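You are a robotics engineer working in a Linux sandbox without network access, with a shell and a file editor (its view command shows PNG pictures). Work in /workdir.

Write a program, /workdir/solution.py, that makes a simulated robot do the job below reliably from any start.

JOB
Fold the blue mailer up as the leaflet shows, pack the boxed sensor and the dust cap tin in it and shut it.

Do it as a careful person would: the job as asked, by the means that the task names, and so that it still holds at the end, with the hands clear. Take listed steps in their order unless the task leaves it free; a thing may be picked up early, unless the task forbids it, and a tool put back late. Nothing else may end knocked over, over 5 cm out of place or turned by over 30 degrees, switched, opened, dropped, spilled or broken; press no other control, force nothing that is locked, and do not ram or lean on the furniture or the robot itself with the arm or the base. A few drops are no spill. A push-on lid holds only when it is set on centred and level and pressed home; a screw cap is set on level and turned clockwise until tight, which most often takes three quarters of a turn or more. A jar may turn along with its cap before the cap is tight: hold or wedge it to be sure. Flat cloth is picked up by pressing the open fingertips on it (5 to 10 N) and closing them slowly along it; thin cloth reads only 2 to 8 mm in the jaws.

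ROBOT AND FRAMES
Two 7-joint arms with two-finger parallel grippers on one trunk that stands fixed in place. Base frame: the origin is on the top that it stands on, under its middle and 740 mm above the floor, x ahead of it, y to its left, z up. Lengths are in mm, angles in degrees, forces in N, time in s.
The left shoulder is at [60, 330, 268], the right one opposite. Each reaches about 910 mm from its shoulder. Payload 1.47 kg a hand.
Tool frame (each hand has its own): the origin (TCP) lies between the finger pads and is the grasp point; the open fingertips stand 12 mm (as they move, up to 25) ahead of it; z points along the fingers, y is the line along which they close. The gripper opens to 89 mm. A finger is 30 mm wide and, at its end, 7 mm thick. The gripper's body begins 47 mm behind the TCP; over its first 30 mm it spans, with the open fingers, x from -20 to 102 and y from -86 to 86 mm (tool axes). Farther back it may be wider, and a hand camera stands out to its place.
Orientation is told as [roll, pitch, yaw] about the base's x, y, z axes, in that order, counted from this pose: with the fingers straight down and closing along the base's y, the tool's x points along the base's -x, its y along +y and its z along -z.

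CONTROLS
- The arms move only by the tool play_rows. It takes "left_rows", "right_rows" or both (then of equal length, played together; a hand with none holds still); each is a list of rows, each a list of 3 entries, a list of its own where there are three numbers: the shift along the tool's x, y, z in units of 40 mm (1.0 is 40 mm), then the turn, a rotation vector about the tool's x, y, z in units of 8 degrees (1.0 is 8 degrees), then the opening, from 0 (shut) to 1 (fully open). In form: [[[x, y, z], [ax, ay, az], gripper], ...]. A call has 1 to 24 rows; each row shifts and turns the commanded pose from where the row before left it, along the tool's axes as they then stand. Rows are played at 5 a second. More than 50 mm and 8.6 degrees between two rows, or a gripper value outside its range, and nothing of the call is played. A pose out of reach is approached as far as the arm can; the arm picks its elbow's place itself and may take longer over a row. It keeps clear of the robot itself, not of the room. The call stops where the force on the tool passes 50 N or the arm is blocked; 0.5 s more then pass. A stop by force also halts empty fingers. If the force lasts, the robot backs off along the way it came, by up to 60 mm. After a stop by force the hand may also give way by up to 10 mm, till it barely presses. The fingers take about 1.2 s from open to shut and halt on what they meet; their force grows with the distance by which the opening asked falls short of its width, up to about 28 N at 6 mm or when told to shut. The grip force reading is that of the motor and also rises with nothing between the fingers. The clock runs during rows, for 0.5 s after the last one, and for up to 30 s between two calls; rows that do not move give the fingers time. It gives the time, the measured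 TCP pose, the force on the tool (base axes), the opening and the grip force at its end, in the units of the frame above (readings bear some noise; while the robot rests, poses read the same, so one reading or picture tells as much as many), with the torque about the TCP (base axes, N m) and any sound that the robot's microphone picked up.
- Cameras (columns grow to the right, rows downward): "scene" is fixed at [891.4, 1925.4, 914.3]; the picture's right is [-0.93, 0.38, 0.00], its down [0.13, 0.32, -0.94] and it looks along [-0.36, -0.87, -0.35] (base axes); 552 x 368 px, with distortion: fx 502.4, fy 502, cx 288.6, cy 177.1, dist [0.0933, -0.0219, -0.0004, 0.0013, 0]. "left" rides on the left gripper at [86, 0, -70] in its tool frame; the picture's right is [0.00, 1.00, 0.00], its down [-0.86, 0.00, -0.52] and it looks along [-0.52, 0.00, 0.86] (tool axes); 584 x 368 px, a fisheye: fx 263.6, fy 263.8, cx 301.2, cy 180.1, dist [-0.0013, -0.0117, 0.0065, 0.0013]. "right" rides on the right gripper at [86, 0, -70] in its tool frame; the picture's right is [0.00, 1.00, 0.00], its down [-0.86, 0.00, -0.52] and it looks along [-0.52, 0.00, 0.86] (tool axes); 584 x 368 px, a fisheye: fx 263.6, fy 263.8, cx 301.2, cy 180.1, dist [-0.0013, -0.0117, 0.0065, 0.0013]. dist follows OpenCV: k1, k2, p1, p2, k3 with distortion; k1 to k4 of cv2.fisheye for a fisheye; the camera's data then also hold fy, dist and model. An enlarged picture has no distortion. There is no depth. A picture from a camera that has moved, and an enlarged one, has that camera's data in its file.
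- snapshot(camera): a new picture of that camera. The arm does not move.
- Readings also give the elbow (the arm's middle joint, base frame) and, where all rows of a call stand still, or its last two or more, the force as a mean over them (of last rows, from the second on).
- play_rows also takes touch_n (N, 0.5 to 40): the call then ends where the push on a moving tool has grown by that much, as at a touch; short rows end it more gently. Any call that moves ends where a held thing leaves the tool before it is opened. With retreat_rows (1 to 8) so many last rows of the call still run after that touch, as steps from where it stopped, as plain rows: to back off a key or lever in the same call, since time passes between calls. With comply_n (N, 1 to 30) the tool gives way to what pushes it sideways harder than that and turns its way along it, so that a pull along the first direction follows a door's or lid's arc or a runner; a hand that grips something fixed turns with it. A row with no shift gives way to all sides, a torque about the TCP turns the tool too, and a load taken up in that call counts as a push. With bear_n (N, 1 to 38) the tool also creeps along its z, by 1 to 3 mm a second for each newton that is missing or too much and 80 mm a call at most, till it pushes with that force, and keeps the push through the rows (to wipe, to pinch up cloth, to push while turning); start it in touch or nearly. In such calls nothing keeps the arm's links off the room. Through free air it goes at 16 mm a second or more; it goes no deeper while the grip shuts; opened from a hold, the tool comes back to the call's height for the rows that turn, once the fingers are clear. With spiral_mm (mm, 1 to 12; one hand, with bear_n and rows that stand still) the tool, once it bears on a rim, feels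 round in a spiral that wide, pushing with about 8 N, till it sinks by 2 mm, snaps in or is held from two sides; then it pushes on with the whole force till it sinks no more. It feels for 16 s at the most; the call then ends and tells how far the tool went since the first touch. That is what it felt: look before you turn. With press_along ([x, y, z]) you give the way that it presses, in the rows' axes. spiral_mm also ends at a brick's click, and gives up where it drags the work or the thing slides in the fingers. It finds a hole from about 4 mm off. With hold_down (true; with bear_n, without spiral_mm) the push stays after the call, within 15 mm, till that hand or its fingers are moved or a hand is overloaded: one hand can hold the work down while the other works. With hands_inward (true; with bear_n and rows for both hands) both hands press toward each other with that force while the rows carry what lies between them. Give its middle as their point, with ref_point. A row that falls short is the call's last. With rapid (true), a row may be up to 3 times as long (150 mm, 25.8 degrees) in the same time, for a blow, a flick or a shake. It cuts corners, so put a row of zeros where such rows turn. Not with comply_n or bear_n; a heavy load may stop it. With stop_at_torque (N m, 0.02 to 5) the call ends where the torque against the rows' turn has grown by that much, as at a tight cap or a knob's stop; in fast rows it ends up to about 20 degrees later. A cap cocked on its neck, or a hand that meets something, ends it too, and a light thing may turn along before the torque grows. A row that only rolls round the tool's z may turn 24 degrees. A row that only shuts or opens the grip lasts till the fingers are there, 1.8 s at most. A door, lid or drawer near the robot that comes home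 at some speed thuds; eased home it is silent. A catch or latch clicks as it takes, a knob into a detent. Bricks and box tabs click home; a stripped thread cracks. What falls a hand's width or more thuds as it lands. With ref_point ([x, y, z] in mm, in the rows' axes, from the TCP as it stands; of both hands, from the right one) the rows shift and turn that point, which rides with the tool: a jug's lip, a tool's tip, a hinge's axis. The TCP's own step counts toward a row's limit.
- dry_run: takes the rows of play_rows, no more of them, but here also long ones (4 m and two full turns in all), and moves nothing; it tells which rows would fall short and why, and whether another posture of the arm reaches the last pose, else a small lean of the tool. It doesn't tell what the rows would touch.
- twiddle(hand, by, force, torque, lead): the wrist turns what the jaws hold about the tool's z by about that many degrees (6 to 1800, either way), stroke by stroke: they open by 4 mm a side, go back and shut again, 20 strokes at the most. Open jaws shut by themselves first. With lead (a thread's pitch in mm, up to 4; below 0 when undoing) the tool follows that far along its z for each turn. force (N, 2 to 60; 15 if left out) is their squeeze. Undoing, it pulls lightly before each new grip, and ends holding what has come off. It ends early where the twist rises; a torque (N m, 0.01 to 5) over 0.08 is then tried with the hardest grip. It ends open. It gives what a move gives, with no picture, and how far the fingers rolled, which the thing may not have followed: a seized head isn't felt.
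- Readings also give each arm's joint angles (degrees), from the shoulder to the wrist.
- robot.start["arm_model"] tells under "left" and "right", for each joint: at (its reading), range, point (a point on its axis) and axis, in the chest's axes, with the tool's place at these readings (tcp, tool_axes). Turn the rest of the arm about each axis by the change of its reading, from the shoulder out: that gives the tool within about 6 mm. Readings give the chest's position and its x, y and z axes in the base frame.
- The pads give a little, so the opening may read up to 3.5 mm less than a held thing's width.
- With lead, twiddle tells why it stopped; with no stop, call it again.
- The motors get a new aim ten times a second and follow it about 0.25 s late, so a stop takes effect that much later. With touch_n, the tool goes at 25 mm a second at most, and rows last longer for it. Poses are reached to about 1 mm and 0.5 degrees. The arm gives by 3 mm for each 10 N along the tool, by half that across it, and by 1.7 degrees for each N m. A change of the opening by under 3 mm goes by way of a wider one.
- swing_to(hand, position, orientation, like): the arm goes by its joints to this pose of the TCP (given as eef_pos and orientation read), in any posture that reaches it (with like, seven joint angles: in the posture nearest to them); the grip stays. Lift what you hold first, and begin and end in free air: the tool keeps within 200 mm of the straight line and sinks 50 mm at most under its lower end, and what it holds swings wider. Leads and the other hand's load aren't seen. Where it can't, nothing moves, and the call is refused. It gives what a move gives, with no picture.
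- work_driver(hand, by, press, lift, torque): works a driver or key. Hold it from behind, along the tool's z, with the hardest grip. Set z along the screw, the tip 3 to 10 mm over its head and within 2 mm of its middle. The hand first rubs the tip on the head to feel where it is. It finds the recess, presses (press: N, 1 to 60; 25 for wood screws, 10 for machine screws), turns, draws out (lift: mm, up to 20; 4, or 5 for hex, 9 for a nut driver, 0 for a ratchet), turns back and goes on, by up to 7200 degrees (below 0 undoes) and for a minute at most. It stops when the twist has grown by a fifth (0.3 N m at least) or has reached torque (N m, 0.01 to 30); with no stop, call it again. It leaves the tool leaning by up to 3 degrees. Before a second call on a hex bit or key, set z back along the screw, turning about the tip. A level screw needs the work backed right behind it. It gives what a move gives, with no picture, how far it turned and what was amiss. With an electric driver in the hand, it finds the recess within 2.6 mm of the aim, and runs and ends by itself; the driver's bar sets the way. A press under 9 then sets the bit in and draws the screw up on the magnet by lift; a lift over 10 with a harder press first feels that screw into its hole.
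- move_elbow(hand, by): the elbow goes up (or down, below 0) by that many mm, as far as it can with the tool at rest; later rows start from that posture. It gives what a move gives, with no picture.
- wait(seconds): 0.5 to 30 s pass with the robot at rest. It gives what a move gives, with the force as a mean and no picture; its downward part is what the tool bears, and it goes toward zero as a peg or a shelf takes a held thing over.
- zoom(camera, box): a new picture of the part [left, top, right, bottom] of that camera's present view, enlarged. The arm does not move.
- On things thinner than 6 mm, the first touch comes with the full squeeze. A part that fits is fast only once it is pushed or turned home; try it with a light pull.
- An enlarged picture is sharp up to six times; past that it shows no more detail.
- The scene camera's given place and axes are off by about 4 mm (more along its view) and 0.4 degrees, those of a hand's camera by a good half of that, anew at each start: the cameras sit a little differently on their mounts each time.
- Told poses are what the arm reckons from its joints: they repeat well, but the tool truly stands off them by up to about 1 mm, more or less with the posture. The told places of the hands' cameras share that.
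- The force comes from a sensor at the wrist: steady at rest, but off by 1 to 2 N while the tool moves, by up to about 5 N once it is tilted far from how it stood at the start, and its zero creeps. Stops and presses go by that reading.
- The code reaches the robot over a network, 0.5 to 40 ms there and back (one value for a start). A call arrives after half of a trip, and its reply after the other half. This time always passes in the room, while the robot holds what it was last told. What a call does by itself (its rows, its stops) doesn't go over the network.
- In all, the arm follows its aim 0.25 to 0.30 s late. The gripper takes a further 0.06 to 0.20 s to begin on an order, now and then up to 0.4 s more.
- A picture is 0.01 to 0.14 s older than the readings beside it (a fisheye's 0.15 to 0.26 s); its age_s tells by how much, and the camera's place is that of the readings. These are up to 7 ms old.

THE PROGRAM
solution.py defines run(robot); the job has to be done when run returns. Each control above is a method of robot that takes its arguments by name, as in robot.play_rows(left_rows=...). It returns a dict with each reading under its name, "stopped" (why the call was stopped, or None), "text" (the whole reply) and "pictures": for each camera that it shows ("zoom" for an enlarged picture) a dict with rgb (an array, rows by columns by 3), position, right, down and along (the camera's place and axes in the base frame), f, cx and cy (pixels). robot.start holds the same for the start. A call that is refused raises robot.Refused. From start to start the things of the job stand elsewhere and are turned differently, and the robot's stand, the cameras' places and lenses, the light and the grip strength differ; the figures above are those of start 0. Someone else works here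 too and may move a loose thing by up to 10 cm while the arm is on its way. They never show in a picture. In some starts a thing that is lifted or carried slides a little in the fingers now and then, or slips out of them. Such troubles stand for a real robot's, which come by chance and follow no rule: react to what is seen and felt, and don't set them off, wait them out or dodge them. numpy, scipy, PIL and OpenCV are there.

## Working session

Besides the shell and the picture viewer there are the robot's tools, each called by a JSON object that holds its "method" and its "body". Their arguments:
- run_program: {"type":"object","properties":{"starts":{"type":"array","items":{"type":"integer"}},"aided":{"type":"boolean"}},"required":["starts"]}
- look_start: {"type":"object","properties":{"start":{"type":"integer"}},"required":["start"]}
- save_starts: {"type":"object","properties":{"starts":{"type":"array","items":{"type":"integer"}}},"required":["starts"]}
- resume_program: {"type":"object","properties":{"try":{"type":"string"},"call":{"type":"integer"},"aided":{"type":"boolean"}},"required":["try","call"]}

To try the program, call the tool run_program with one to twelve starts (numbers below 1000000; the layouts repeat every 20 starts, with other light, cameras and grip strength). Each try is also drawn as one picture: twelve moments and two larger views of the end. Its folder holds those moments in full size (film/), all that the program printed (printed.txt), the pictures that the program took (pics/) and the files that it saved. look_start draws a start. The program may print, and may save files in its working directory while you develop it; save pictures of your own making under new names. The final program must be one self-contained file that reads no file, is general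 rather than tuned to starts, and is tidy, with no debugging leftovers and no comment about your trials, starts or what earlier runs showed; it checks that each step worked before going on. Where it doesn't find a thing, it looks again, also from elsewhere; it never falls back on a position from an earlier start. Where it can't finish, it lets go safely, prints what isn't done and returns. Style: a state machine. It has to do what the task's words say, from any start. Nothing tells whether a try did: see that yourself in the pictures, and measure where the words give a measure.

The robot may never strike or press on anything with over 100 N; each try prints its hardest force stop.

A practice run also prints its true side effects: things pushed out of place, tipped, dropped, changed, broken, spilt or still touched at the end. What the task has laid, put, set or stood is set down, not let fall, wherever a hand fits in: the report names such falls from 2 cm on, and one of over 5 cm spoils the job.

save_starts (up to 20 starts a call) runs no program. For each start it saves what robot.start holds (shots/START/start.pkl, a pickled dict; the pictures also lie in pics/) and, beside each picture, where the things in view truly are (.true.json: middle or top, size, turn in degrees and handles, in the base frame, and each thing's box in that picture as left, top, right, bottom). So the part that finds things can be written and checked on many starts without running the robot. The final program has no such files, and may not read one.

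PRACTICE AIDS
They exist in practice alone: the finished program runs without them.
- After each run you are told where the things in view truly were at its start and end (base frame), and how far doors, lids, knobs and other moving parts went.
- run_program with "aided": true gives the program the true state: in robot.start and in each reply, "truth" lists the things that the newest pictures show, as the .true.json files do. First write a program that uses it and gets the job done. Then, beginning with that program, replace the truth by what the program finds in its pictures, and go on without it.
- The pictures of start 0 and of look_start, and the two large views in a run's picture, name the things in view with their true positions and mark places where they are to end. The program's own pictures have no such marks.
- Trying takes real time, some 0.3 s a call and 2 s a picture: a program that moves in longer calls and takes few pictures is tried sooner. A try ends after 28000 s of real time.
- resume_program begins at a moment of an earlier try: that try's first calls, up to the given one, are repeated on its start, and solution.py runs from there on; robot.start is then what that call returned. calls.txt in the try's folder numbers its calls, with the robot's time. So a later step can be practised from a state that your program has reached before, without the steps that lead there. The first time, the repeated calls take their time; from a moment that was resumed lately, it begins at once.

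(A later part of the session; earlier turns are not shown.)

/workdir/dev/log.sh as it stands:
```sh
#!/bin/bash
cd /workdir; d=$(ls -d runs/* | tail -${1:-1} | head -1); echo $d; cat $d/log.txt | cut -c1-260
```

View /workdir/pics/last.png

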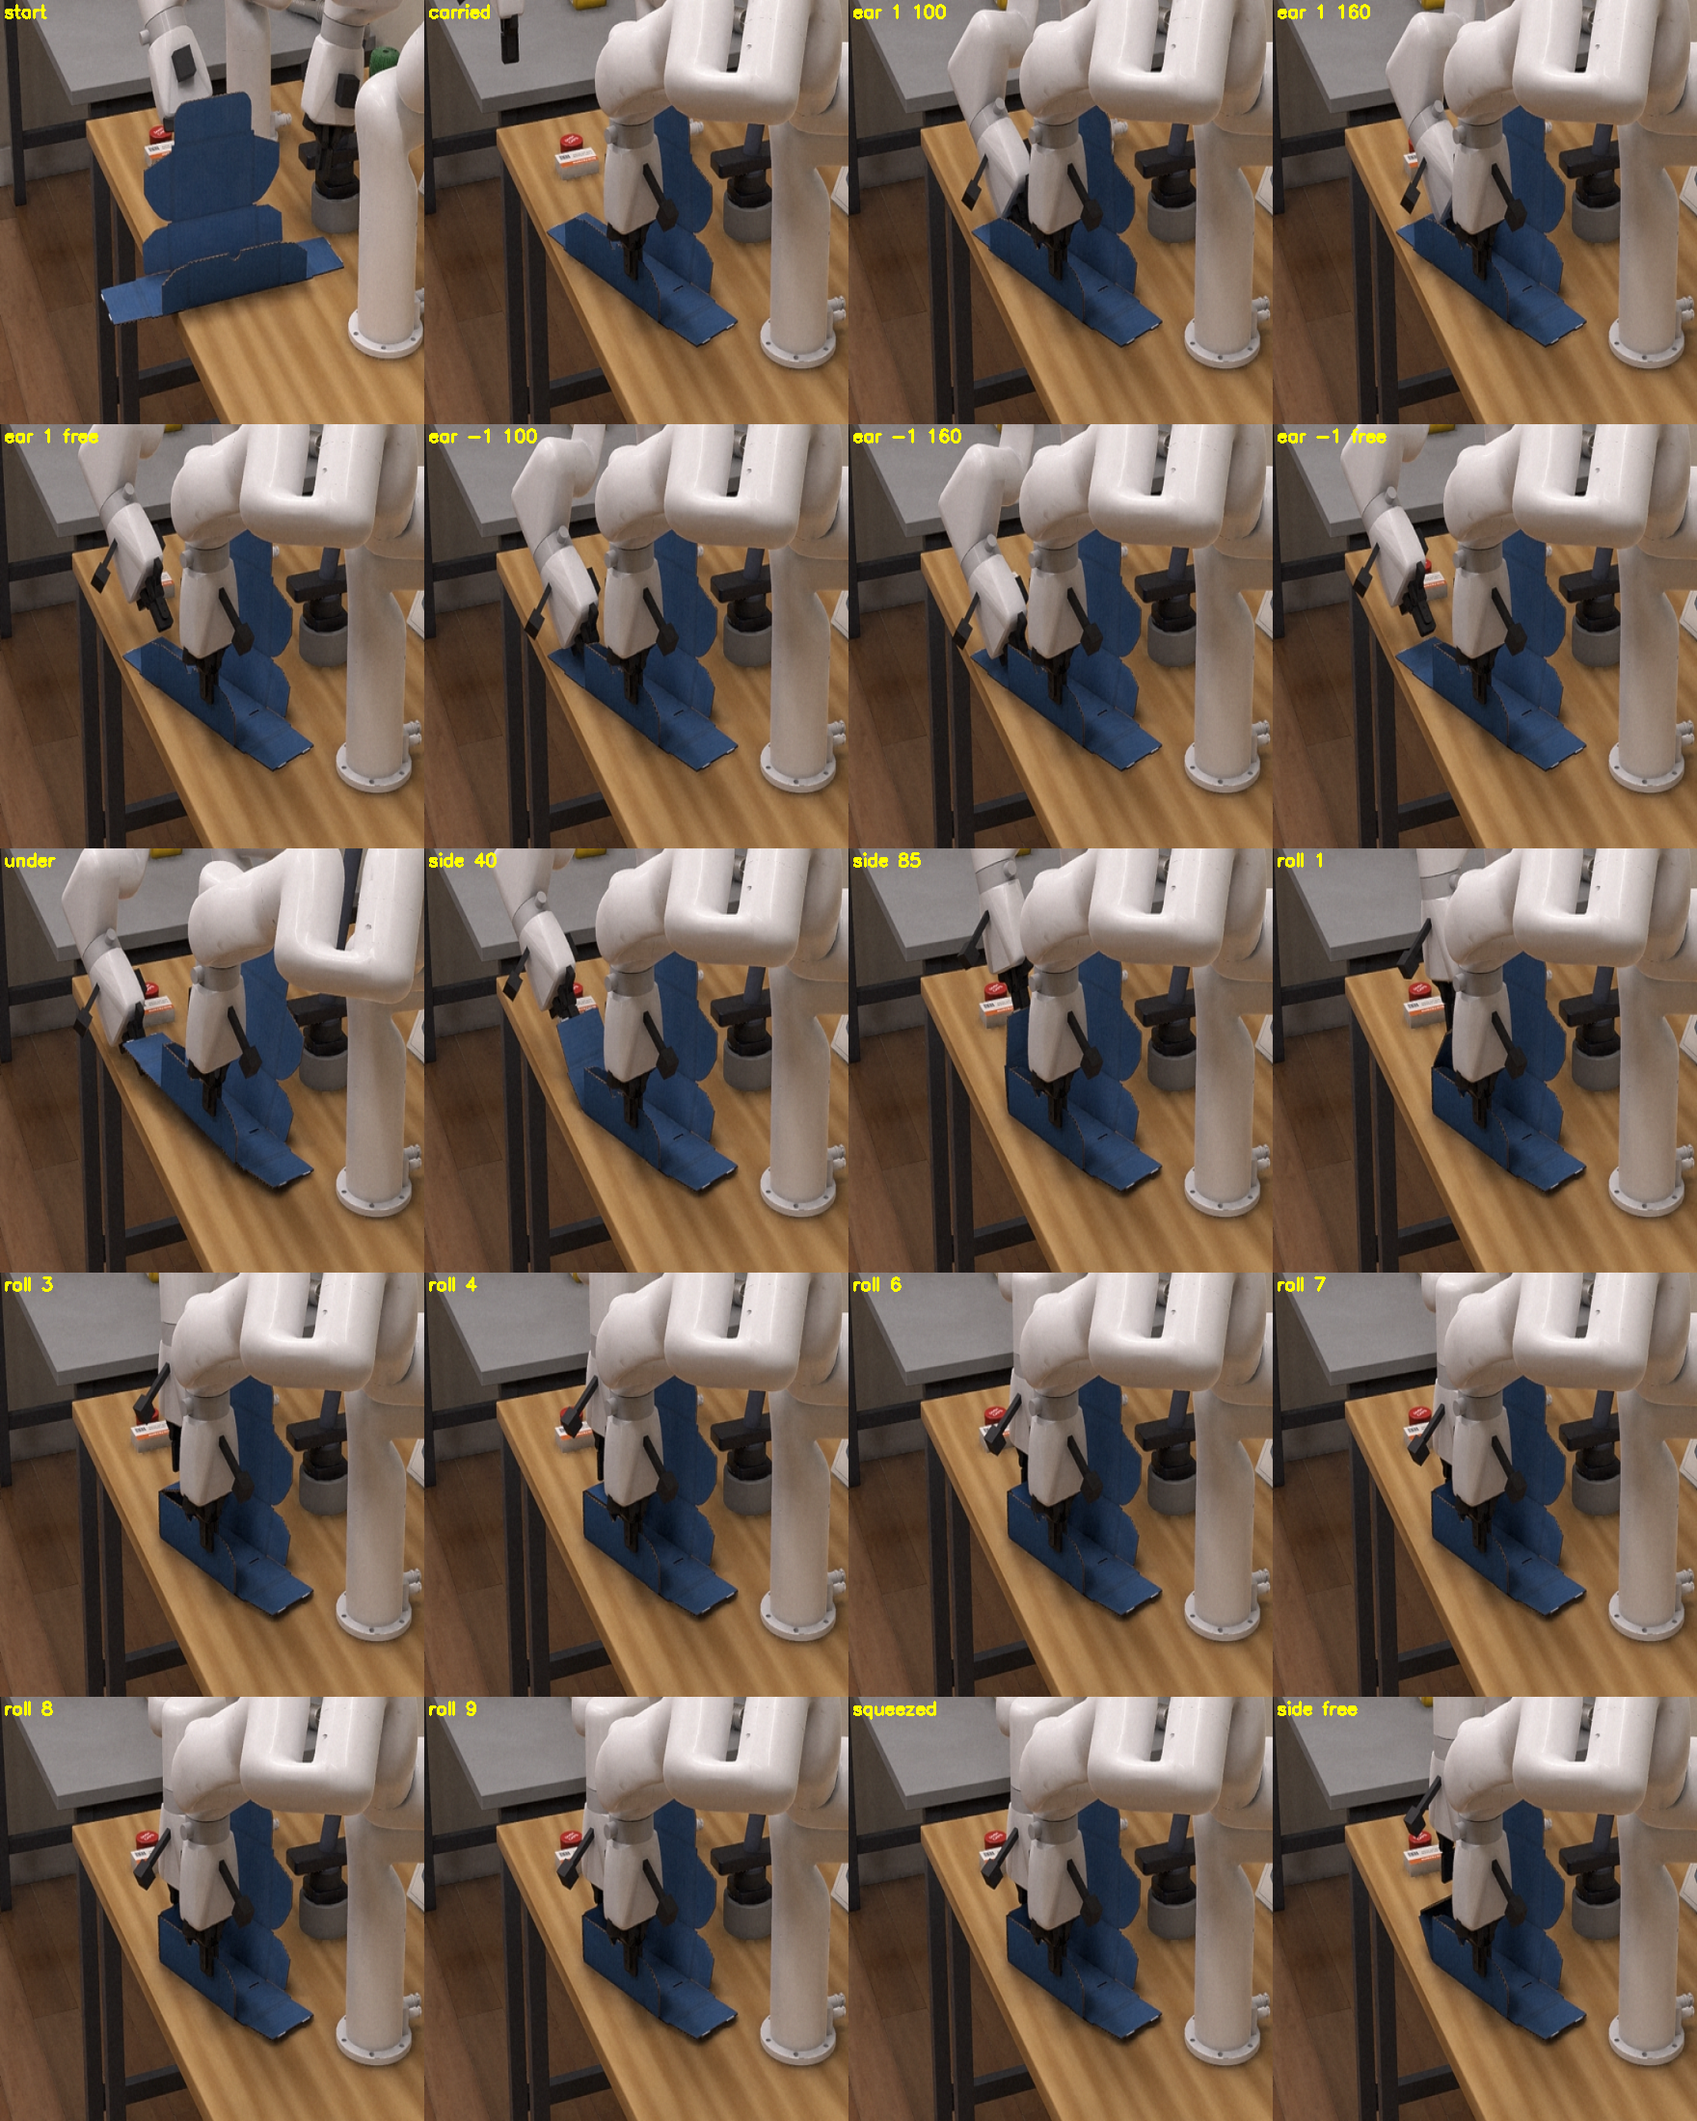

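```bash
cd /workdir; sh dev/log.sh; tail -50 runs/024_start0/calls.txt | cut -c1-120; cat dev/geo.py; cat dev/scan.py; cat dev/fake.py
```

```text
runs/024_start0
keys True []
<start> t231.0 box [265.0, 94.0, 2.0] 180.0 tilt0 bw=80 fw=85 l=14 rfe=-8
  go right plan 24 direct 82 [ 10.1 -23.2   2.8 140.2   1.2  63.   12.1]
  go left plan 11 direct 0 [ 92.9 -70.4 -45.7 167.4 -42.8  74.6 -96.4]
     arrived [ 91. -68. -44. 167. -40.  73. -98.] [13.1]
[pinch] t246.6 left tip[ 55.5 -56.1  36.2] e[0.5 0.4 0.8] F[ 0.  -0.2 -0.1] gap2.9 q[ 92. -51. -63. 174. -58.  49. -95.]
[carried] t251.9 left tip[ 54.7 -53.8  36.1] e[-0.3 -0.2  0.6] F[ 0.   0.  -2.8] gap2.9 q[ 114.  -52.  -80.  157.  -64.   59. -162.]
<carried> t251.9 box [251.0, 58.0, 2.0] 110.0 tilt0 bw=78 fw=90 lfe=-8 l=14 rfe=-8
  go right plan 22 direct 19 [-24.6 -33.4  28.4 168.1  60.6  81.7 -55.5]
[ear 100] t258.8 right tip[-86.   13.6   9.2] e[-0.2 -0.6 -0.7] F[ 1.4  0.1 -0.5] gap0.0 q[ 57.  12. -26. 153.  89.  54. -69.]
<ear 1 100> t258.8 box [250.0, 59.0, 2.0] 110.0 tilt0 bw=80 fw=90 lbe=99 lfe=-8 rfe=-8
[ear 160] t260.7 right tip[-57.7  26.6   9.8] e[-0.3 -0.4 -0.1] F[ 0.5  0.9 -0.3] gap0.0 q[ 60.  11. -22. 154.  95.  51. -69.]
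<ear 1 160> t260.7 box [250.0, 59.0, 2.0] 110.0 tilt0 bw=74 fw=90 lbe=156 lfe=-8 l=14 rfe=-8
<ear 1 free> t267.0 box [251.0, 59.0, 2.0] 110.0 tilt0 bw=73 fw=90 lbe=90 lfe=-8 rfe=-8
[ear 100] t271.9 right tip[-86.  -14.9   9.8] e[-0.2 -0.8 -0.1] F[ 2.4  0.5 -0.3] gap0.0 q[ 56.  16. -26. 148.  88.  56. -67.]
<ear -1 100> t271.9 box [250.0, 59.0, 2.0] 110.0 tilt0 bw=73 fw=90 lbe=90 lfe=100 rfe=-8
[ear 160] t273.8 right tip[-56.7 -27.2   9.7] e[ 0.7 -0.2 -0.2] F[ 0.4 -0.8  0.4] gap0.0 q[ 58.  18. -24. 145.  91.  54. -65.]
<ear -1 160> t273.8 box [251.0, 59.0, 2.0] 110.0 tilt0 bw=73 fw=90 lbe=90 lfe=161 rfe=-8
<ear -1 free> t280.1 box [251.0, 59.0, 2.0] 110.0 tilt0 bw=73 fw=90 lbe=90 lfe=94 rfe=-8
[under] t284.0 right tip[-199.3    0.1    7.1] e[ 0.6  0.1 -0.3] F[0.8 0.  0.1] gap0.0 q[ 46.  17. -37. 149.  72.  64. -73.]
<under> t284.0 box [250.0, 60.0, 22.0] 110.0 tilt9 bw=72 fw=84 lbe=90 lfe=94 rfe=-8 row=2 rwt=2
[40] t286.9 right tip[-175.2   -0.    64.2] e[-0.1 -0.  -0.3] F[1.3 0.3 0.5] gap0.0 q[ 49.   0. -38. 154.  63.  58. -59.]
<side 40> t286.9 box [250.0, 58.0, 2.0] 110.0 tilt0 bw=72 fw=90 lbe=90 lfe=94 liw=6 low=38 lwt=7 rfe=-8
[85] t289.2 right tip[-104.3   -0.2  105.3] e[ 0.3 -0.2 -0.1] F[1.3 0.3 0.1] gap0.0 q[ 53. -16. -12. 156.  36.  36.  -7.]
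<side 85> t289.2 box [250.0, 59.0, 2.0] 110.0 tilt0 bw=72 fw=90 lbe=90 lfe=94 liw=5 low=83 lwt=6 l=13 rfe=-8
[roll 0] t290.9 right tip[-82.8   0.2 103.8] e[ 0.7  0.2 -0.3] F[1.5 0.3 0.5] gap0.0 q[ 53. -14.  -6. 153.  30.  35.   4.]
   sound []
[roll 1] t292.3 right tip[-76.8  -0.3  98.4] e[-0.4 -0.3  0.2] F[ 2.6 -0.8 -0.8] gap14.8 q[ 52. -12.  -1. 151.  20.  35.  14.]
   sound []
<roll 1> t292.3 box [250.0, 59.0, 2.0] 110.0 tilt0 bw=72 fw=90 lbe=92 lfe=94 liw=13 low=90 lwt=21 l=13 rfe=-8
[roll 2] t293.8 right tip[-72.3  -0.4  89.7] e[-0.2 -0.4  0.6] F[ 1.4 -0.3 -2. ] gap29.6 q[ 51.  -8.   3. 148.  12.  36.  24.]
   sound []
[roll 3] t295.2 right tip[-70.   -0.3  77.6] e[ 0.1 -0.3  0.4] F[ 0.6  0.1 -2.4] gap42.0 q[ 50.  -5.   5. 147.   6.  36.  30.]
   sound []
<roll 3> t295.2 box [250.0, 59.0, 2.0] 110.0 tilt0 bw=72 fw=90 lbe=97 lfe=94 liw=14 low=90 lwt=59 l=13 rfe=-8
[roll 4] t297.3 right tip[-67.5  -0.3  64.3] e[ 0.5 -0.3  0.2] F[ 1.3  0.6 -2.1] gap43.6 q[ 50.  -1.   6. 144.   0.  37.  37.]
   sound []
<roll 4> t297.3 box [250.0, 59.0, 2.0] 110.0 tilt0 bw=73 fw=90 lbe=101 lfe=94 liw=26 low=90 lwt=67 l=13 rfe=-8
[roll 5] t299.2 right tip[-70.1  -0.3  55.8] e[ 0.4 -0.3  0.8] F[-0.1  1.7 -2.5] gap42.8 q[ 50.  -0.   6. 145.   0.  35.  36.]
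   sound []
[roll 6] t300.6 right tip[-71.1  -0.2  40.4] e[ 0.4 -0.2  0.4] F[ 0.1 -0.  -3. ] gap39.6 q[ 50.   2.   6. 146.  -0.  32.  37.]
   sound []
<roll 6> t300.6 box [250.0, 59.0, 2.0] 110.0 tilt0 bw=73 fw=90 lbe=96 lfe=94 liw=73 low=90 lwt=56 l=13 rfe=-8
[roll 7] t302.1 right tip[-72.8  -1.   26.3] e[ 0.7 -1.   2.3] F[ 0.   0.4 -5.2] gap36.8 q[ 50.   4.   6. 146.  -0.  29.  36.]
   sound []
<roll 7> t302.1 box [250.0, 59.0, 2.0] 110.0 tilt0 bw=73 fw=90 lbe=94 lfe=94 liw=95 low=90 lwt=49 l=13 rfe=-8
[roll 8] t304.1 right tip[-78.2  -1.   23.3] e[ 1.3 -1.   3.3] F[-0.7  0.4 -6.7] gap27.9 q[ 50.   4.   6. 147.  -1.  28.  36.]
   sound []
<roll 8> t304.1 box [250.0, 58.0, 2.0] 110.0 tilt0 bw=73 fw=90 lbe=89 lfe=94 liw=110 low=89 lwt=44 l=13 rfe=-8
[roll 9] t305.4 right tip[-80.6  -1.3  23.1] e[ 3.4 -1.3  3.1] F[-3.9 -0.3 -6.6] gap23.7 q[ 49.   4.   6. 148.  -1.  28.  36.]
   sound []
<roll 9> t305.4 box [251.0, 58.0, 2.0] 110.0 tilt0 bw=73 fw=90 lbe=89 lfe=93 liw=115 low=90 lwt=44 l=13 rfe=-8
[squeeze] t306.9 right tip[-80.8  -1.3  23.1] e[ 3.2 -1.3  3.1] F[-3.5  0.1 -8. ] gap23.1 q[ 49.   4.   6. 148.  -1.  28.  36.]
t: 306.9
left_eef_pos: [281.9, 129.0, 61.2]
left_orientation: [0.1, 0.4, -69.8]
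left_force: [0.2, -3.8, -0.1]
left_mean force: [0.12, -3.75, -0.07]
left_torque: [0.0, 0.08, 0.04]
left_finger_gap: 2.9
left_grasp_force: 25.1
left_joint angles: [114.5, -50.4, -79.4, 157.2, -63.5, 58.2, -162.0]
left_elbow: [198.1, 508.1, 462.0]
right_eef_pos: [278.7, -15.7, 48.3]
right_orientation: [-0.4, 0.6, -159.8]
right_force: [-1.1, 3.3, 8.0]
right_mean force: [-1.13, 3.32, 8.15]
right_torque: [-0.03, 0.06, -0.07]
right_finger_gap: 23.1
right_grasp_force: 23.6
right_joint angles: [49.3, 3.7, 5.8, 147.6, -0.9, 28.1, 35.7]
right_elbow: [101.9, -272.8, 557.0]
right joints allow a turn about the tool's z of: [140.0, -210.0]
chest position: [-0.0, 0.2, 268.0]
chest axes: [[1.0, 0.0, 0.0001], [0.0, 1.0, 0.0], [-0.0001, 0.0, 1.0]]
<squeezed> t306.9 box [251.0, 58.0, 2.0] 110.0 tilt0 bw=73 fw=90 lbe=89 lfe=93 liw=115 low=90 lwt=44 l=13 rfe=-8
<side free> t310.5 box [251.0, 59.0, 2.0] 110.0 tilt0 bw=74 fw=90 lbe=86 lfe=92 liw=66 low=52 lwt=34 l=13 rfe=-8
97 251.9 s play_rows
98 251.9 s zoom
99 254.1 s play_rows
100 255.7 s play_rows
101 258.8 s play_rows
102 258.9 s zoom
103 260.7 s play_rows
104 260.7 s zoom
105 265.3 s wait
106 267.0 s play_rows
107 267.1 s zoom
108 268.7 s play_rows
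109 271.9 s play_rows
110 271.9 s zoom
111 273.8 s play_rows
112 273.8 s zoom
113 278.4 s wait
114 280.1 s play_rows
115 280.2 s zoom
116 281.8 s play_rows
117 282.6 s play_rows
118 284.0 s play_rows
119 284.0 s zoom
120 284.9 s play_rows
121 286.9 s play_rows
122 286.9 s zoom
123 289.2 s play_rows
124 289.2 s zoom
125 290.9 s play_rows
126 292.3 s play_rows
127 292.3 s zoom
128 293.8 s play_rows
129 295.2 s play_rows
130 295.2 s zoom
131 297.3 s play_rows
132 297.3 s zoom
133 299.2 s play_rows
134 300.6 s play_rows
135 300.6 s zoom
136 302.1 s play_rows
137 302.1 s zoom
138 304.1 s play_rows
139 304.1 s zoom
140 305.4 s play_rows
141 305.4 s zoom
142 306.9 s play_rows
143 306.9 s zoom
144 309.5 s play_rows
145 310.5 s play_rows
146 310.5 s zoom
# dev-only: panels, hand hull, arm capsules, drawing
import pickle,cv2,numpy as np
from scipy.spatial.transform import Rotation as Rot
src=open('/workdir/dev/lib0.py').read().split('import builtins')[0]
exec(src); exec(open('/workdir/dev/kin0.py').read())
ST=pickle.load(open('/workdir/shots/6/start.pkl','rb')); ARM={h:Arm(ST,h) for h in('left','right')}
def rect(x0,x1,y0,y1): return [(x0,y0),(x1,y0),(x1,y1),(x0,y1)]
PAN={'floor':(None,None,None,rect(-88.3,88.3,-53.6,53.6)),
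 'front':('floor',(0,-53.6),(-1,0),rect(-85,85,-114.3,-53.6)),
 'back':('floor',(0,53.6),(1,0),rect(-85,85,53.6,114.3)),
 'lid':('back',(0,114.3),(1,0),rect(-76,76,114.3,218)),
 'tuck':('lid',(0,218),(1,0),[(-70.5,218),(70.5,218),(70.5,250),(64,265),(49,271),(-49,271),(-64,265),(-70.5,250)])}
for s,n in((1,'+'),(-1,'-')):
    m=lambda P,t=1:[(s*x,t*y) for x,y in P]
    ear=[(85,56.5),(130,56.5),(133.5,60),(133.5,97),(109,111.5),(85,113)]
    PAN['fe'+n]=('front',(85*s,0),(0,-s),m(ear,-1)); PAN['be'+n]=('back',(85*s,0),(0,-s),m(ear))
    PAN['out'+n]=('floor',(88.3*s,0),(0,-s),m(rect(88.3,149.4,-55,55)))
    PAN['top'+n]=('out'+n,(149.4*s,0),(0,-s),m(rect(149.4,156.2,-50.5,50.5)))
    PAN['in'+n]=('top'+n,(156.2*s,0),(0,-s),m([(156.2,-50.5),(213.5,-47.5),(213.5,47.5),(156.2,50.5)]))
    PAN['wing'+n]=('lid',(77*s,0),(0,-s),m([(77,116),(95,122),(110,137),(122,153),(128,161),(128,192),(77,210)]))
def panels(ang,c=A(0,0,0),M=np.eye(3)):
    T={}
    for n,(par,pt,ax,poly) in PAN.items():
        if par is None: T[n]=(M,c); continue
        a=ang.get(n,ang.get(n.rstrip('+-'),0)); E=Rot.from_rotvec(A(*ax,0)*a,degrees=True).as_matrix(); p=A(*pt,1.5)
        R,t=T[par]; T[n]=(R@E,t+R@(p-E@p))
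    return T
def poly_dist(P,poly):
    V=np.array(poly,float); W=np.roll(V,-1,0); d=W-V; r=P[:,None,:]-V
    t=np.clip((r*d).sum(-1)/(d*d).sum(-1),0,1); D=np.linalg.norm(r-t[...,None]*d,axis=-1).min(1)
    cr=d[:,0]*r[...,1]-d[:,1]*r[...,0]
    return np.where((cr>=0).all(1)|(cr<=0).all(1),0,D)
def panel_dist(P,T,n):
    R,t=T[n]; L=(P-t)@R
    return np.hypot(poly_dist(L[:,:2],PAN[n][3]),L[:,2]-1.5)-1.5
def prism(poly,axis,lo,hi):
    return np.array([np.insert(np.array(p,float),axis,v) for p in poly for v in(lo,hi)])
def hand_parts(gap):
    t=tipz(gap); g=gap/2; k=np.clip(gap/88.8,0,1); ky=np.interp(gap,[0,40,88.8],[52,68,86]); kz=np.interp(gap,[0,40,88.8],[-38,-47,-66]); out={}
    for s,n in((1,'+'),(-1,'-')):
        f=lambda P:[(s*y,z) for y,z in P]
        out['pad'+n]=prism(f([(g,t),(g+6,t),(g+6,t-40),(g,t-40)]),0,-16,16)
        out['fin'+n]=prism(f([(g+6,t),(g+13,t-9),(g+30,t-58),(g+20,t-66),(g+3,t-46)]),0,-10,10)
        out['knu'+n]=prism(f([(g+20,t-55),(ky,kz+3),(ky,kz-12),(50,-55-30*k),(g+20,t-66)]),0,-8,8)
    out['body']=np.vstack([prism(rect(-25,30,-52,52),2,-47,-47),prism(rect(-38,38,-45,45),2,-150,-150)])
    out['wrist']=prism([(40*cd(a),40*sd(a)) for a in range(0,360,45)],2,-150,-215)
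    out['cam']=prism([(75,-76),(95,-64),(112,-87),(92,-100)],1,-15,15)
    out['brk']=prism([(35,-115),(83,-83),(87,-93),(37,-128)],1,-6,6)
    out['dark']=prism(rect(-58,-33,-20,20),2,-120,-80)
    return out
from scipy.spatial import ConvexHull
from functools import lru_cache
@lru_cache(200)
def hand_pts(gap):
    P=[];N=[];H={}
    for n,V in hand_parts(gap).items():
        V=np.unique(V,axis=0); h=ConvexHull(V); H[n]=(V,h); q=[]
        for a,b,c in V[h.simplices]:
            m=int(max(np.linalg.norm(a-b),np.linalg.norm(a-c),np.linalg.norm(b-c))/(4 if n[:3] in('pad','fin') else 8))+1
            q+=[(a*i+b*j+c*(m-i-j))/m for i in range(m+1) for j in range(m+1-i)]
        q=np.array(q); q=q[np.unique(np.round(q/(2.5 if n[:3] in('pad','fin') else 6)),axis=0,return_index=True)[1]]; q=np.vstack([q,V])
        P.append(q); N+=[n]*len(q)
    return np.vstack(P),np.array(N),H
def hand_world(tip,R,gap):
    P,N,H=hand_pts(round(float(gap),0)); return (P-A(0,0,tipz(gap)))@R.T+tip,N
def hits(pose,ang,c=A(0,0,0),M=np.eye(3),lim=5,skip=()):
    P,N=hand_world(*pose); T=panels(ang,c,M); out={}
    for n in list(T)+['table']:
        d=P[:,2] if n=='table' else panel_dist(P,T,n)
        for k in np.unique(N[d<lim]):
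            if (k[:3],n) not in skip and (k[:3],n.rstrip('+-')) not in skip: out[(str(k),n)]=round(float(d[N==k].min()),1)
    return out
from scipy.spatial import cKDTree
def hand_gap(a,b): return cKDTree(hand_world(*a)[0]).query(hand_world(*b)[0])[0].min()
def caps(h,q):
    t,R,P,X=ARM[h].fk(q); t,R,P=t[0],R[0],P[0]; w=t-R[:,2]*247
    k=P[3]+0.25*(P[4]-P[3])
    return [(P[0]*A(1,1,0),P[0],62),(P[0],P[2],52),(P[2],P[3],55),(P[3],P[4],52),(P[4],w,50),(w,t-R[:,2]*90,48)]
def segseg(a,b,c,d): return seg_dist(a+np.linspace(0,1,14)[:,None]*(b-a),c,d).min()
def arm_gap(ql,qr): return min(segseg(a,b,c,d)-r-s for a,b,r in caps('left',ql) for c,d,s in caps('right',qr))
POLE=[(A(0,0,0),A(0,0,60),47),(A(-10,0,110),A(-60,0,110),55),(A(-40,0,100),A(-200,0,900),20)]
def pole_gap(h,q): return min(segseg(a,b,c,d)-r-s for a,b,r in caps(h,q)[1:] for c,d,s in POLE)
def follow(h,poses,seed=None,n=48):
    """Best joint path along world poses; returns (score, qs)."""
    a=ARM[h]; tcp=lambda w:w[0]-w[1][:,2]*tipz(w[2]); mid=len(poses)//2
    q0=a.all(tcp(poses[mid]),poses[mid][1],n=n)[0] if seed is None else np.atleast_2d(seed)
    if not len(q0): return -99,None
    keep=[0]
    for i in range(1,len(q0)):
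        if min(abs(q0[i]-q0[j]).max() for j in keep)>25: keep.append(i)
    q0=q0[keep[:8]]; Q=np.zeros((len(poses),)+q0.shape); S=np.full(len(q0),99.)
    for rng in (range(mid,len(poses)),range(mid,-1,-1)):
        q=q0
        for i in rng:
            q1,e=a.ik(tcp(poses[i]),poses[i][1],q,iters=14,pull=0.1); Q[i]=q1
            S=np.minimum(S,np.where((e<5e-3)&(abs(q1-q).max(1)<60),np.minimum(a.margin(q1),a.clear(q1)+10),-99)); q=q1
    i=np.argmax(np.minimum(S,30)-0.02*abs(Q[mid][:,2])-0.02*abs(Q[mid][:,4])); return S[i],Q[:,i]
def draw(ang,poses,view,size=420,scale=1.0,c=A(0,0,0),M=np.eye(3),centre=A(0,0,70),qs={},label=''):
    az,el=view; fw=-A(cd(el)*cd(az),cd(el)*sd(az),sd(el)); rt=unit(np.cross(fw,A(0,0,1))); dn=np.cross(fw,rt)
    im=np.full((size,size,3),255,'u1'); zb=np.full((size,size),1e9); yy,xx=np.mgrid[:size,:size]
    def tri(V,col):
        d=V-centre; u=np.c_[d@rt,d@dn]*scale+size/2; z=d@fw; n=np.cross(V[1]-V[0],V[2]-V[0]); L=np.linalg.norm(n)
        G=np.c_[u,np.ones(3)]
        if L<1e-6 or abs(np.linalg.det(G))<1e-3: return
        x0,y0=np.clip(u.min(0).astype(int),0,size); x1,y1=np.clip(u.max(0).astype(int)+2,0,size)
        if x1<=x0 or y1<=y0: return
        B=np.dstack([xx[y0:y1,x0:x1],yy[y0:y1,x0:x1],np.ones((y1-y0,x1-x0))])@np.linalg.inv(G); Z=B@z; m=(B>=-1e-6).all(-1)&(Z<zb[y0:y1,x0:x1])
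        zb[y0:y1,x0:x1][m]=Z[m]; im[y0:y1,x0:x1][m]=np.array(col)*(0.5+0.5*abs(n@unit(A(.3,.55,.8)))/L)
    def solid(V,col):
        for s in ConvexHull(V).simplices: tri(V[s],col)
    for n,(R,t) in panels(ang,c,M).items(): solid(prism(PAN[n][3],2,0,3)@R.T+t,{'fe':(255,200,90),'be':(255,200,90),'wi':(160,230,120),'tu':(230,160,230),'in':(250,230,170)}.get(n[:2],(240,160,90)))
    for i,(tip,R,gap) in enumerate(poses):
        for n,(V,h) in hand_pts(round(float(gap),0))[2].items(): solid((V-A(0,0,tipz(gap)))@R.T+tip,(90,90,220) if n[:3]=='pad' else (150,150,150) if n[:3] in('fin','knu','cam','dar') else (220,220,220))
    ball=np.array([(cd(a)*cd(e),sd(a)*cd(e),sd(e)) for a in range(0,360,45) for e in(-60,0,60)])
    for a,b,r in [k for h,q in qs.items() for k in caps(h,q)[:-1]]+(POLE if qs else []): solid(np.vstack([a+ball*r,b+ball*r]),(200,215,215))
    cv2.putText(im,label,(4,14),0,0.45,(0,0,0),1); return im
def sheet(ims,cols,name='/workdir/pics/g.png'):
    ims=ims+[ims[0]*0]*(-len(ims)%cols); cv2.imwrite(name,np.vstack([np.hstack(ims[i:i+cols]) for i in range(0,len(ims),cols)]))
import sys,os,pickle,builtins
os.chdir('/tmp')
exec(open('/workdir/dev/geo.py').read()); G_hits=hits
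exec(open('/workdir/dev/core.py').read()); exec(open('/workdir/dev/ops.py').read()); print=builtins.print
FRONT=A(0,-1,0); BACK=A(0,1,0)
class Rb: start=pickle.load(open('/workdir/shots/0/start.pkl','rb'))
J=Job(Rb)
def setK(K): J.c=A(K[0],K[1],0); J.M=Rz(K[2])
def sc(h,make,cams=(1,-1)):
    r=[h.plan(J.W(make(c)))[0] for c in cams]; return '/'.join(f'{max(v,-9):3.0f}' for v in r)
# dev-only kinematic stand-in: runs solution.py, reports reach and clearances
import sys,builtins,os
exec(open('/workdir/dev/geo.py').read())
class Fake:
    class Refused(Exception): pass
    def __init__(s,n):
        import json,glob
        s.start=pickle.load(open(f'/workdir/shots/{n}/start.pkl','rb')); s.t=0; s.tr=[]
        for f in glob.glob(f'/workdir/shots/{n}/pics/*.true.json'):
            d=json.load(open(f)); s.tr+=d['things'] if isinstance(d,dict) else d
        s.start['truth']=s.tr; s.arm={h:Arm(s.start,h) for h in('left','right')}
        s.q={h:np.array(s.start[h+'_joint angles']) for h in s.arm}; s.g={h:88.8 for h in s.arm}
        s.p={h:(np.array(s.start[h+'_eef_pos']),rot_from_rpy(s.start[h+'_orientation'])) for h in s.arm}; s.n=0
    def reply(s,**k):
        s.n+=1; r={'t':round(s.t,1),'stopped':None,'text':'',**k}
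        for h in s.arm: r.update({h+'_eef_pos':s.p[h][0].tolist(),h+'_orientation':rpy_from_rot(s.p[h][1]).tolist(),h+'_force':[0,0,0],h+'_torque':[0,0,0],h+'_finger_gap':s.g[h],h+'_joint angles':s.q[h].tolist(),h+'_grasp_force':0})
        return r
    def pose(s,h): p,R=s.p[h]; return (p+R[:,2]*tipz(s.g[h]),R,s.g[h])
    def check(s,h,e,W):
        q=s.q[h]; v={'ik':-e*1000+8,'lim':s.arm[h].margin(q)-3,'self':s.arm[h].clear(q[None])[0]+10,'pole':pole_gap(h,q),'arms':arm_gap(s.q['left'],s.q['right'])-10,'table':hand_world(*s.pose(h))[0][:,2].min()+2}
        if np.linalg.norm(s.p['left'][0]-s.p['right'][0])<300: v['hands']=hand_gap(s.pose('left'),s.pose('right'))-8
        for k in v:
            if v[k]<min(0,W.get(k,0)): W[k]=round(float(v[k]))
    def play_rows(s,left_rows=None,right_rows=None,**kw):
        W={}
        for h,rows in(('left',left_rows),('right',right_rows)):
            for d,w,g in rows or []:
                assert len(rows)<=24 and np.linalg.norm(d)*40<=50.01 and np.linalg.norm(w)*8<=8.61,(d,w)
                p,R=s.p[h]; s.p[h]=p,R=p+R@np.array(d)*40,R@Rot.from_rotvec(np.array(w)*8,degrees=True).as_matrix(); s.g[h]=g*88.8
                q,e=s.arm[h].ik(p,R,s.q[h],iters=10); s.q[h]=q[0]; s.check(h,e[0],W)
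        s.t+=0.5+0.2*len(left_rows or right_rows)
        if W: builtins.print('WARN call',s.n,'t',round(s.t),'left' if left_rows else 'right',W,[f.name for f in __import__('traceback').extract_stack()[2:-1]][-4:])
        return s.reply()
    def swing_to(s,hand,position,orientation,like):
        s.p[hand]=np.array(position),rot_from_rpy(orientation); s.t+=1+abs(np.array(like)-s.q[hand]).max()/40; s.q[hand]=np.array(like); return s.reply()
    def wait(s,seconds): s.t+=seconds; return s.reply()
    def snapshot(s,camera): return s.reply(pictures={camera:s.start['pictures'][camera]})
    def zoom(s,camera,box): return s.reply(pictures={'zoom':s.start['pictures'][camera]})
if __name__=='__main__':
    os.chdir('/tmp'); G={}; exec(open('/workdir/solution.py').read(),G); G['Job'].fix_=G['Job'].fix
    def fix(j):
        if not hasattr(j,'done'): j.done=1; j.fix_()
    G['Job'].fix=fix; G['preload']=lambda j,h,w,out,force,**k:(force*0.75,force); r=Fake(int(sys.argv[1])); G['run'](r); builtins.print('t',r.t,'calls',r.n)
```

View /workdir/pics/leaflet.png

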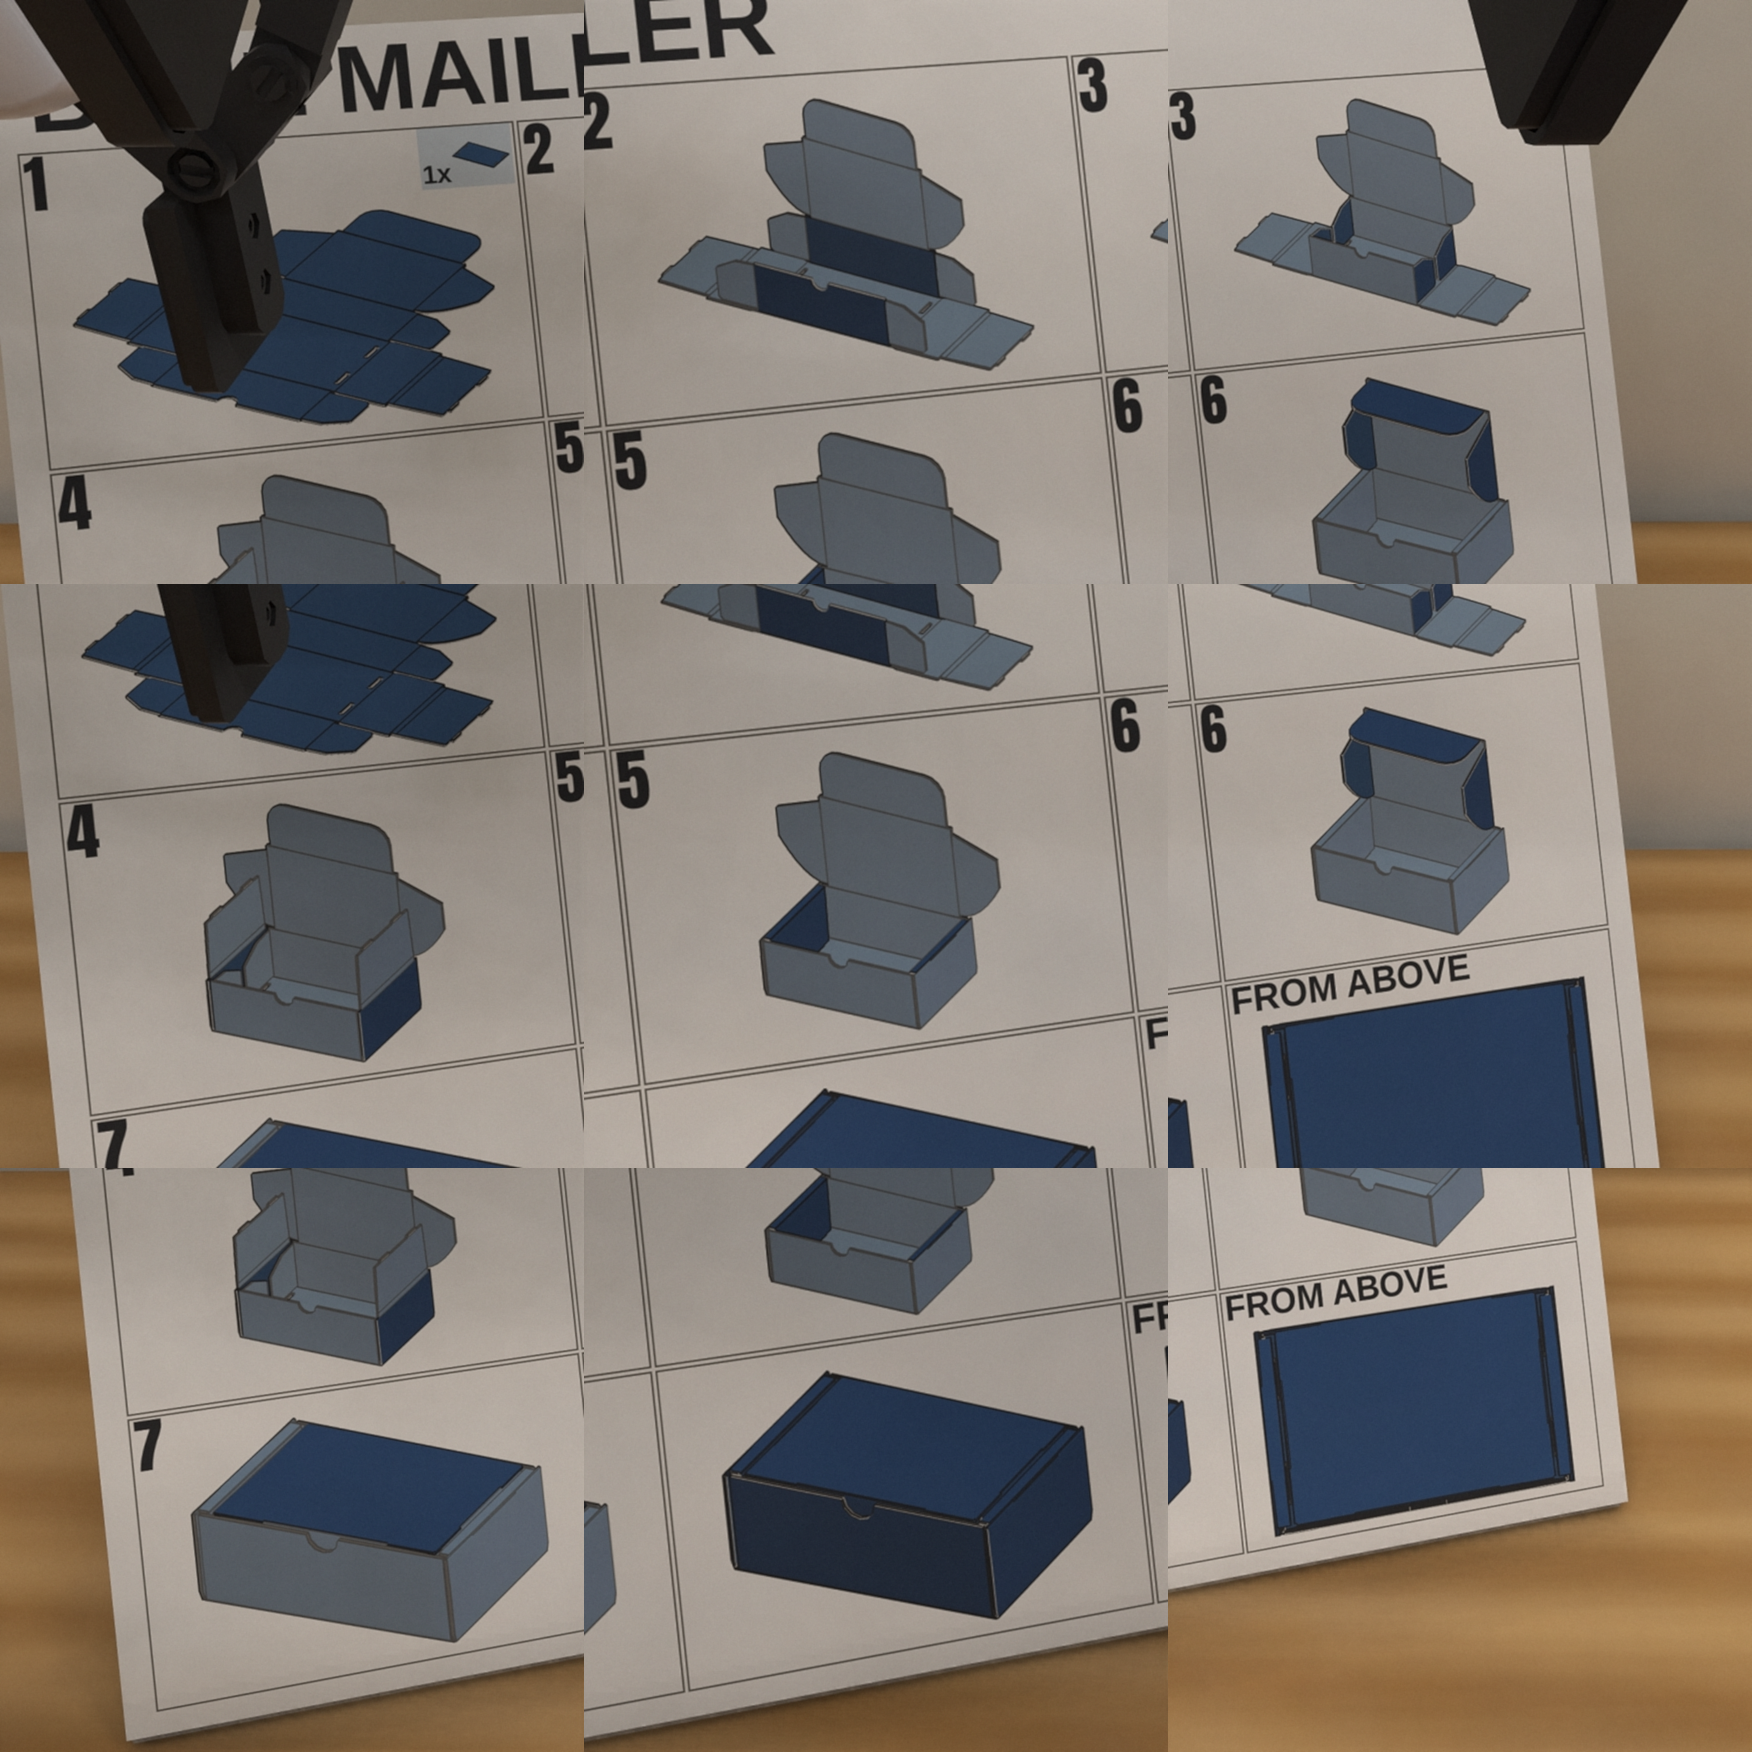

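```bash
cd /workdir; cat runs/023_start0/log.txt | cut -c1-220; sed -n 50,90p runs/023_start0/calls.txt | tr '\n' ';'; ls -la --time-style=full-iso runs | tail -12; nproc
```

```text
keys True []
<start> t102.1 box [269.0, 106.0, 2.0] 180.0 tilt0 fw=83 lfe=-2 rfe=-2
[carried] t103.9 left tip[-39.5 -56.6  36.4] e[0.5 1.1 1.2] F[-2.   0.4 -6.4] gap2.9 q[  6. -18.  28. 166.  31.  28.  11.]
  go right plan 24 direct 48 [ 26.   47.   -7.7  72.4  16.7 110.  101.8]
[under] t146.9 right tip[-50.6 239.5   8.3] e[-0.6  0.9  0.3] F[0. 0. 0.] gap0.0 q[ 14.  39.  12. 105.   9.  84. 107.]
[hold] t153.9 left tip[0.3 1.6 2.2] e[0. 0. 0.] F[ -6.4   9.9 -29.6] gap0.0 q[ -2.  -5.  50. 161.  10.  23.  44.]
<held> t153.9 box [272.0, 109.0, 2.0] -176.0 tilt0 bw=8 fw=86 lfe=-9 l=6 rfe=-9
[70] t157.7 right tip[-51.3 117.5 175.5] e[-1.3  0.6  0.2] F[ 0.  -0.8  0.2] gap0.0 q[ 18.  20.  18. 101.  21.  92. 115.]
<back 70> t157.7 box [272.0, 107.0, 2.0] -177.0 tilt0 bw=70 fw=86 lfe=-9 l=9 rfe=-9 tf=2
[hold] t165.8 left tip[180.1  -6.6   2.5] e[0. 0. 0.] F[  6.9  12.8 -35.6] gap0.0 q[ 63. -21.  34. 177.  -1.  23.  10.]
<held 2> t165.8 box [272.0, 108.0, 2.0] -177.0 tilt0 bw=36 fw=86 l=2 rfe=-9 tf=2
[149] t171.1 right tip[ -2.1 -52.9  68.7] e[-2.1  0.7  2.9] F[-1.2 -6.1 -6.7] gap0.0 q[ 37.  18.  25. 124.  24.  30. 126.]
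<back 149> t171.1 box [265.0, 95.0, 2.0] 180.0 tilt0 bw=138 fw=85 lbe=-3 lfe=-9 l=24 rbe=-3 rfe=-9
<free 0> t174.8 box [265.0, 95.0, 2.0] 180.0 tilt0 bw=68 fw=85 l=14 rfe=-9
<free 10> t192.1 box [265.0, 94.0, 2.0] 180.0 tilt0 bw=80 fw=85 l=14 rfe=-9
<free 30> t229.5 box [265.0, 94.0, 2.0] 180.0 tilt0 bw=80 fw=85 l=14 rfe=-8
50 102.1 s play_rows;51 102.1 s snapshot;52 102.2 s zoom;53 103.2 s play_rows;54 103.9 s play_rows;55 106.3 s play_rows;56 136.8 s wait;57 139.2 s play_rows;58 142.3 s play_rows;59 143.5 s play_rows;60 145.3 s play_rows;61 146.9 s play_rows;62 148.3 s play_rows;63 150.3 s play_rows;64 152.1 s play_rows;65 153.9 s play_rows;66 153.9 s zoom;67 157.7 s play_rows;68 157.7 s zoom;69 159.6 s play_rows;70 163.9 s play_rows;71 165.8 s play_rows;72 165.9 s zoom;73 171.1 s play_rows;74 171.1 s zoom;75 174.8 s play_rows;76 174.8 s zoom;77 178.0 s play_rows;78 188.6 s wait;79 192.1 s play_rows;80 192.2 s zoom;81 195.4 s play_rows;82 225.9 s wait;83 229.5 s play_rows;84 229.6 s zoom;85 231.0 s play_rows;drwxr-xr-x  4 agent agent 4096 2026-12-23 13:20:35.840535476 +0000 013_start9
drwxr-xr-x  4 agent agent 4096 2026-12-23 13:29:30.768558038 +0000 014_start5
drwxr-xr-x  4 agent agent 4096 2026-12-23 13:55:25.132623598 +0000 015_start5
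drwxr-xr-x  4 agent agent 4096 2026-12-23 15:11:14.024815463 +0000 016_start0
drwxr-xr-x  4 agent agent 4096 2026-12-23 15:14:21.376823365 +0000 017_start0
drwxr-xr-x  4 agent agent 4096 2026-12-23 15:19:54.012837395 +0000 018_start0
drwxr-xr-x  4 agent agent 4096 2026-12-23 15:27:45.938710409 +0000 019_start0
drwxr-xr-x  4 agent agent 4096 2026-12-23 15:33:10.158724084 +0000 020_start0
drwxr-xr-x  4 agent agent 4096 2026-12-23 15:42:10.326746867 +0000 021_start0
drwxr-xr-x  4 agent agent 4096 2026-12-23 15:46:17.394757288 +0000 022_start0
drwxr-xr-x  4 agent agent 4096 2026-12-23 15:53:31.202775585 +0000 023_start0
drwxr-xr-x  4 agent agent 4096 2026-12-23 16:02:08.854797419 +0000 024_start0
2
```

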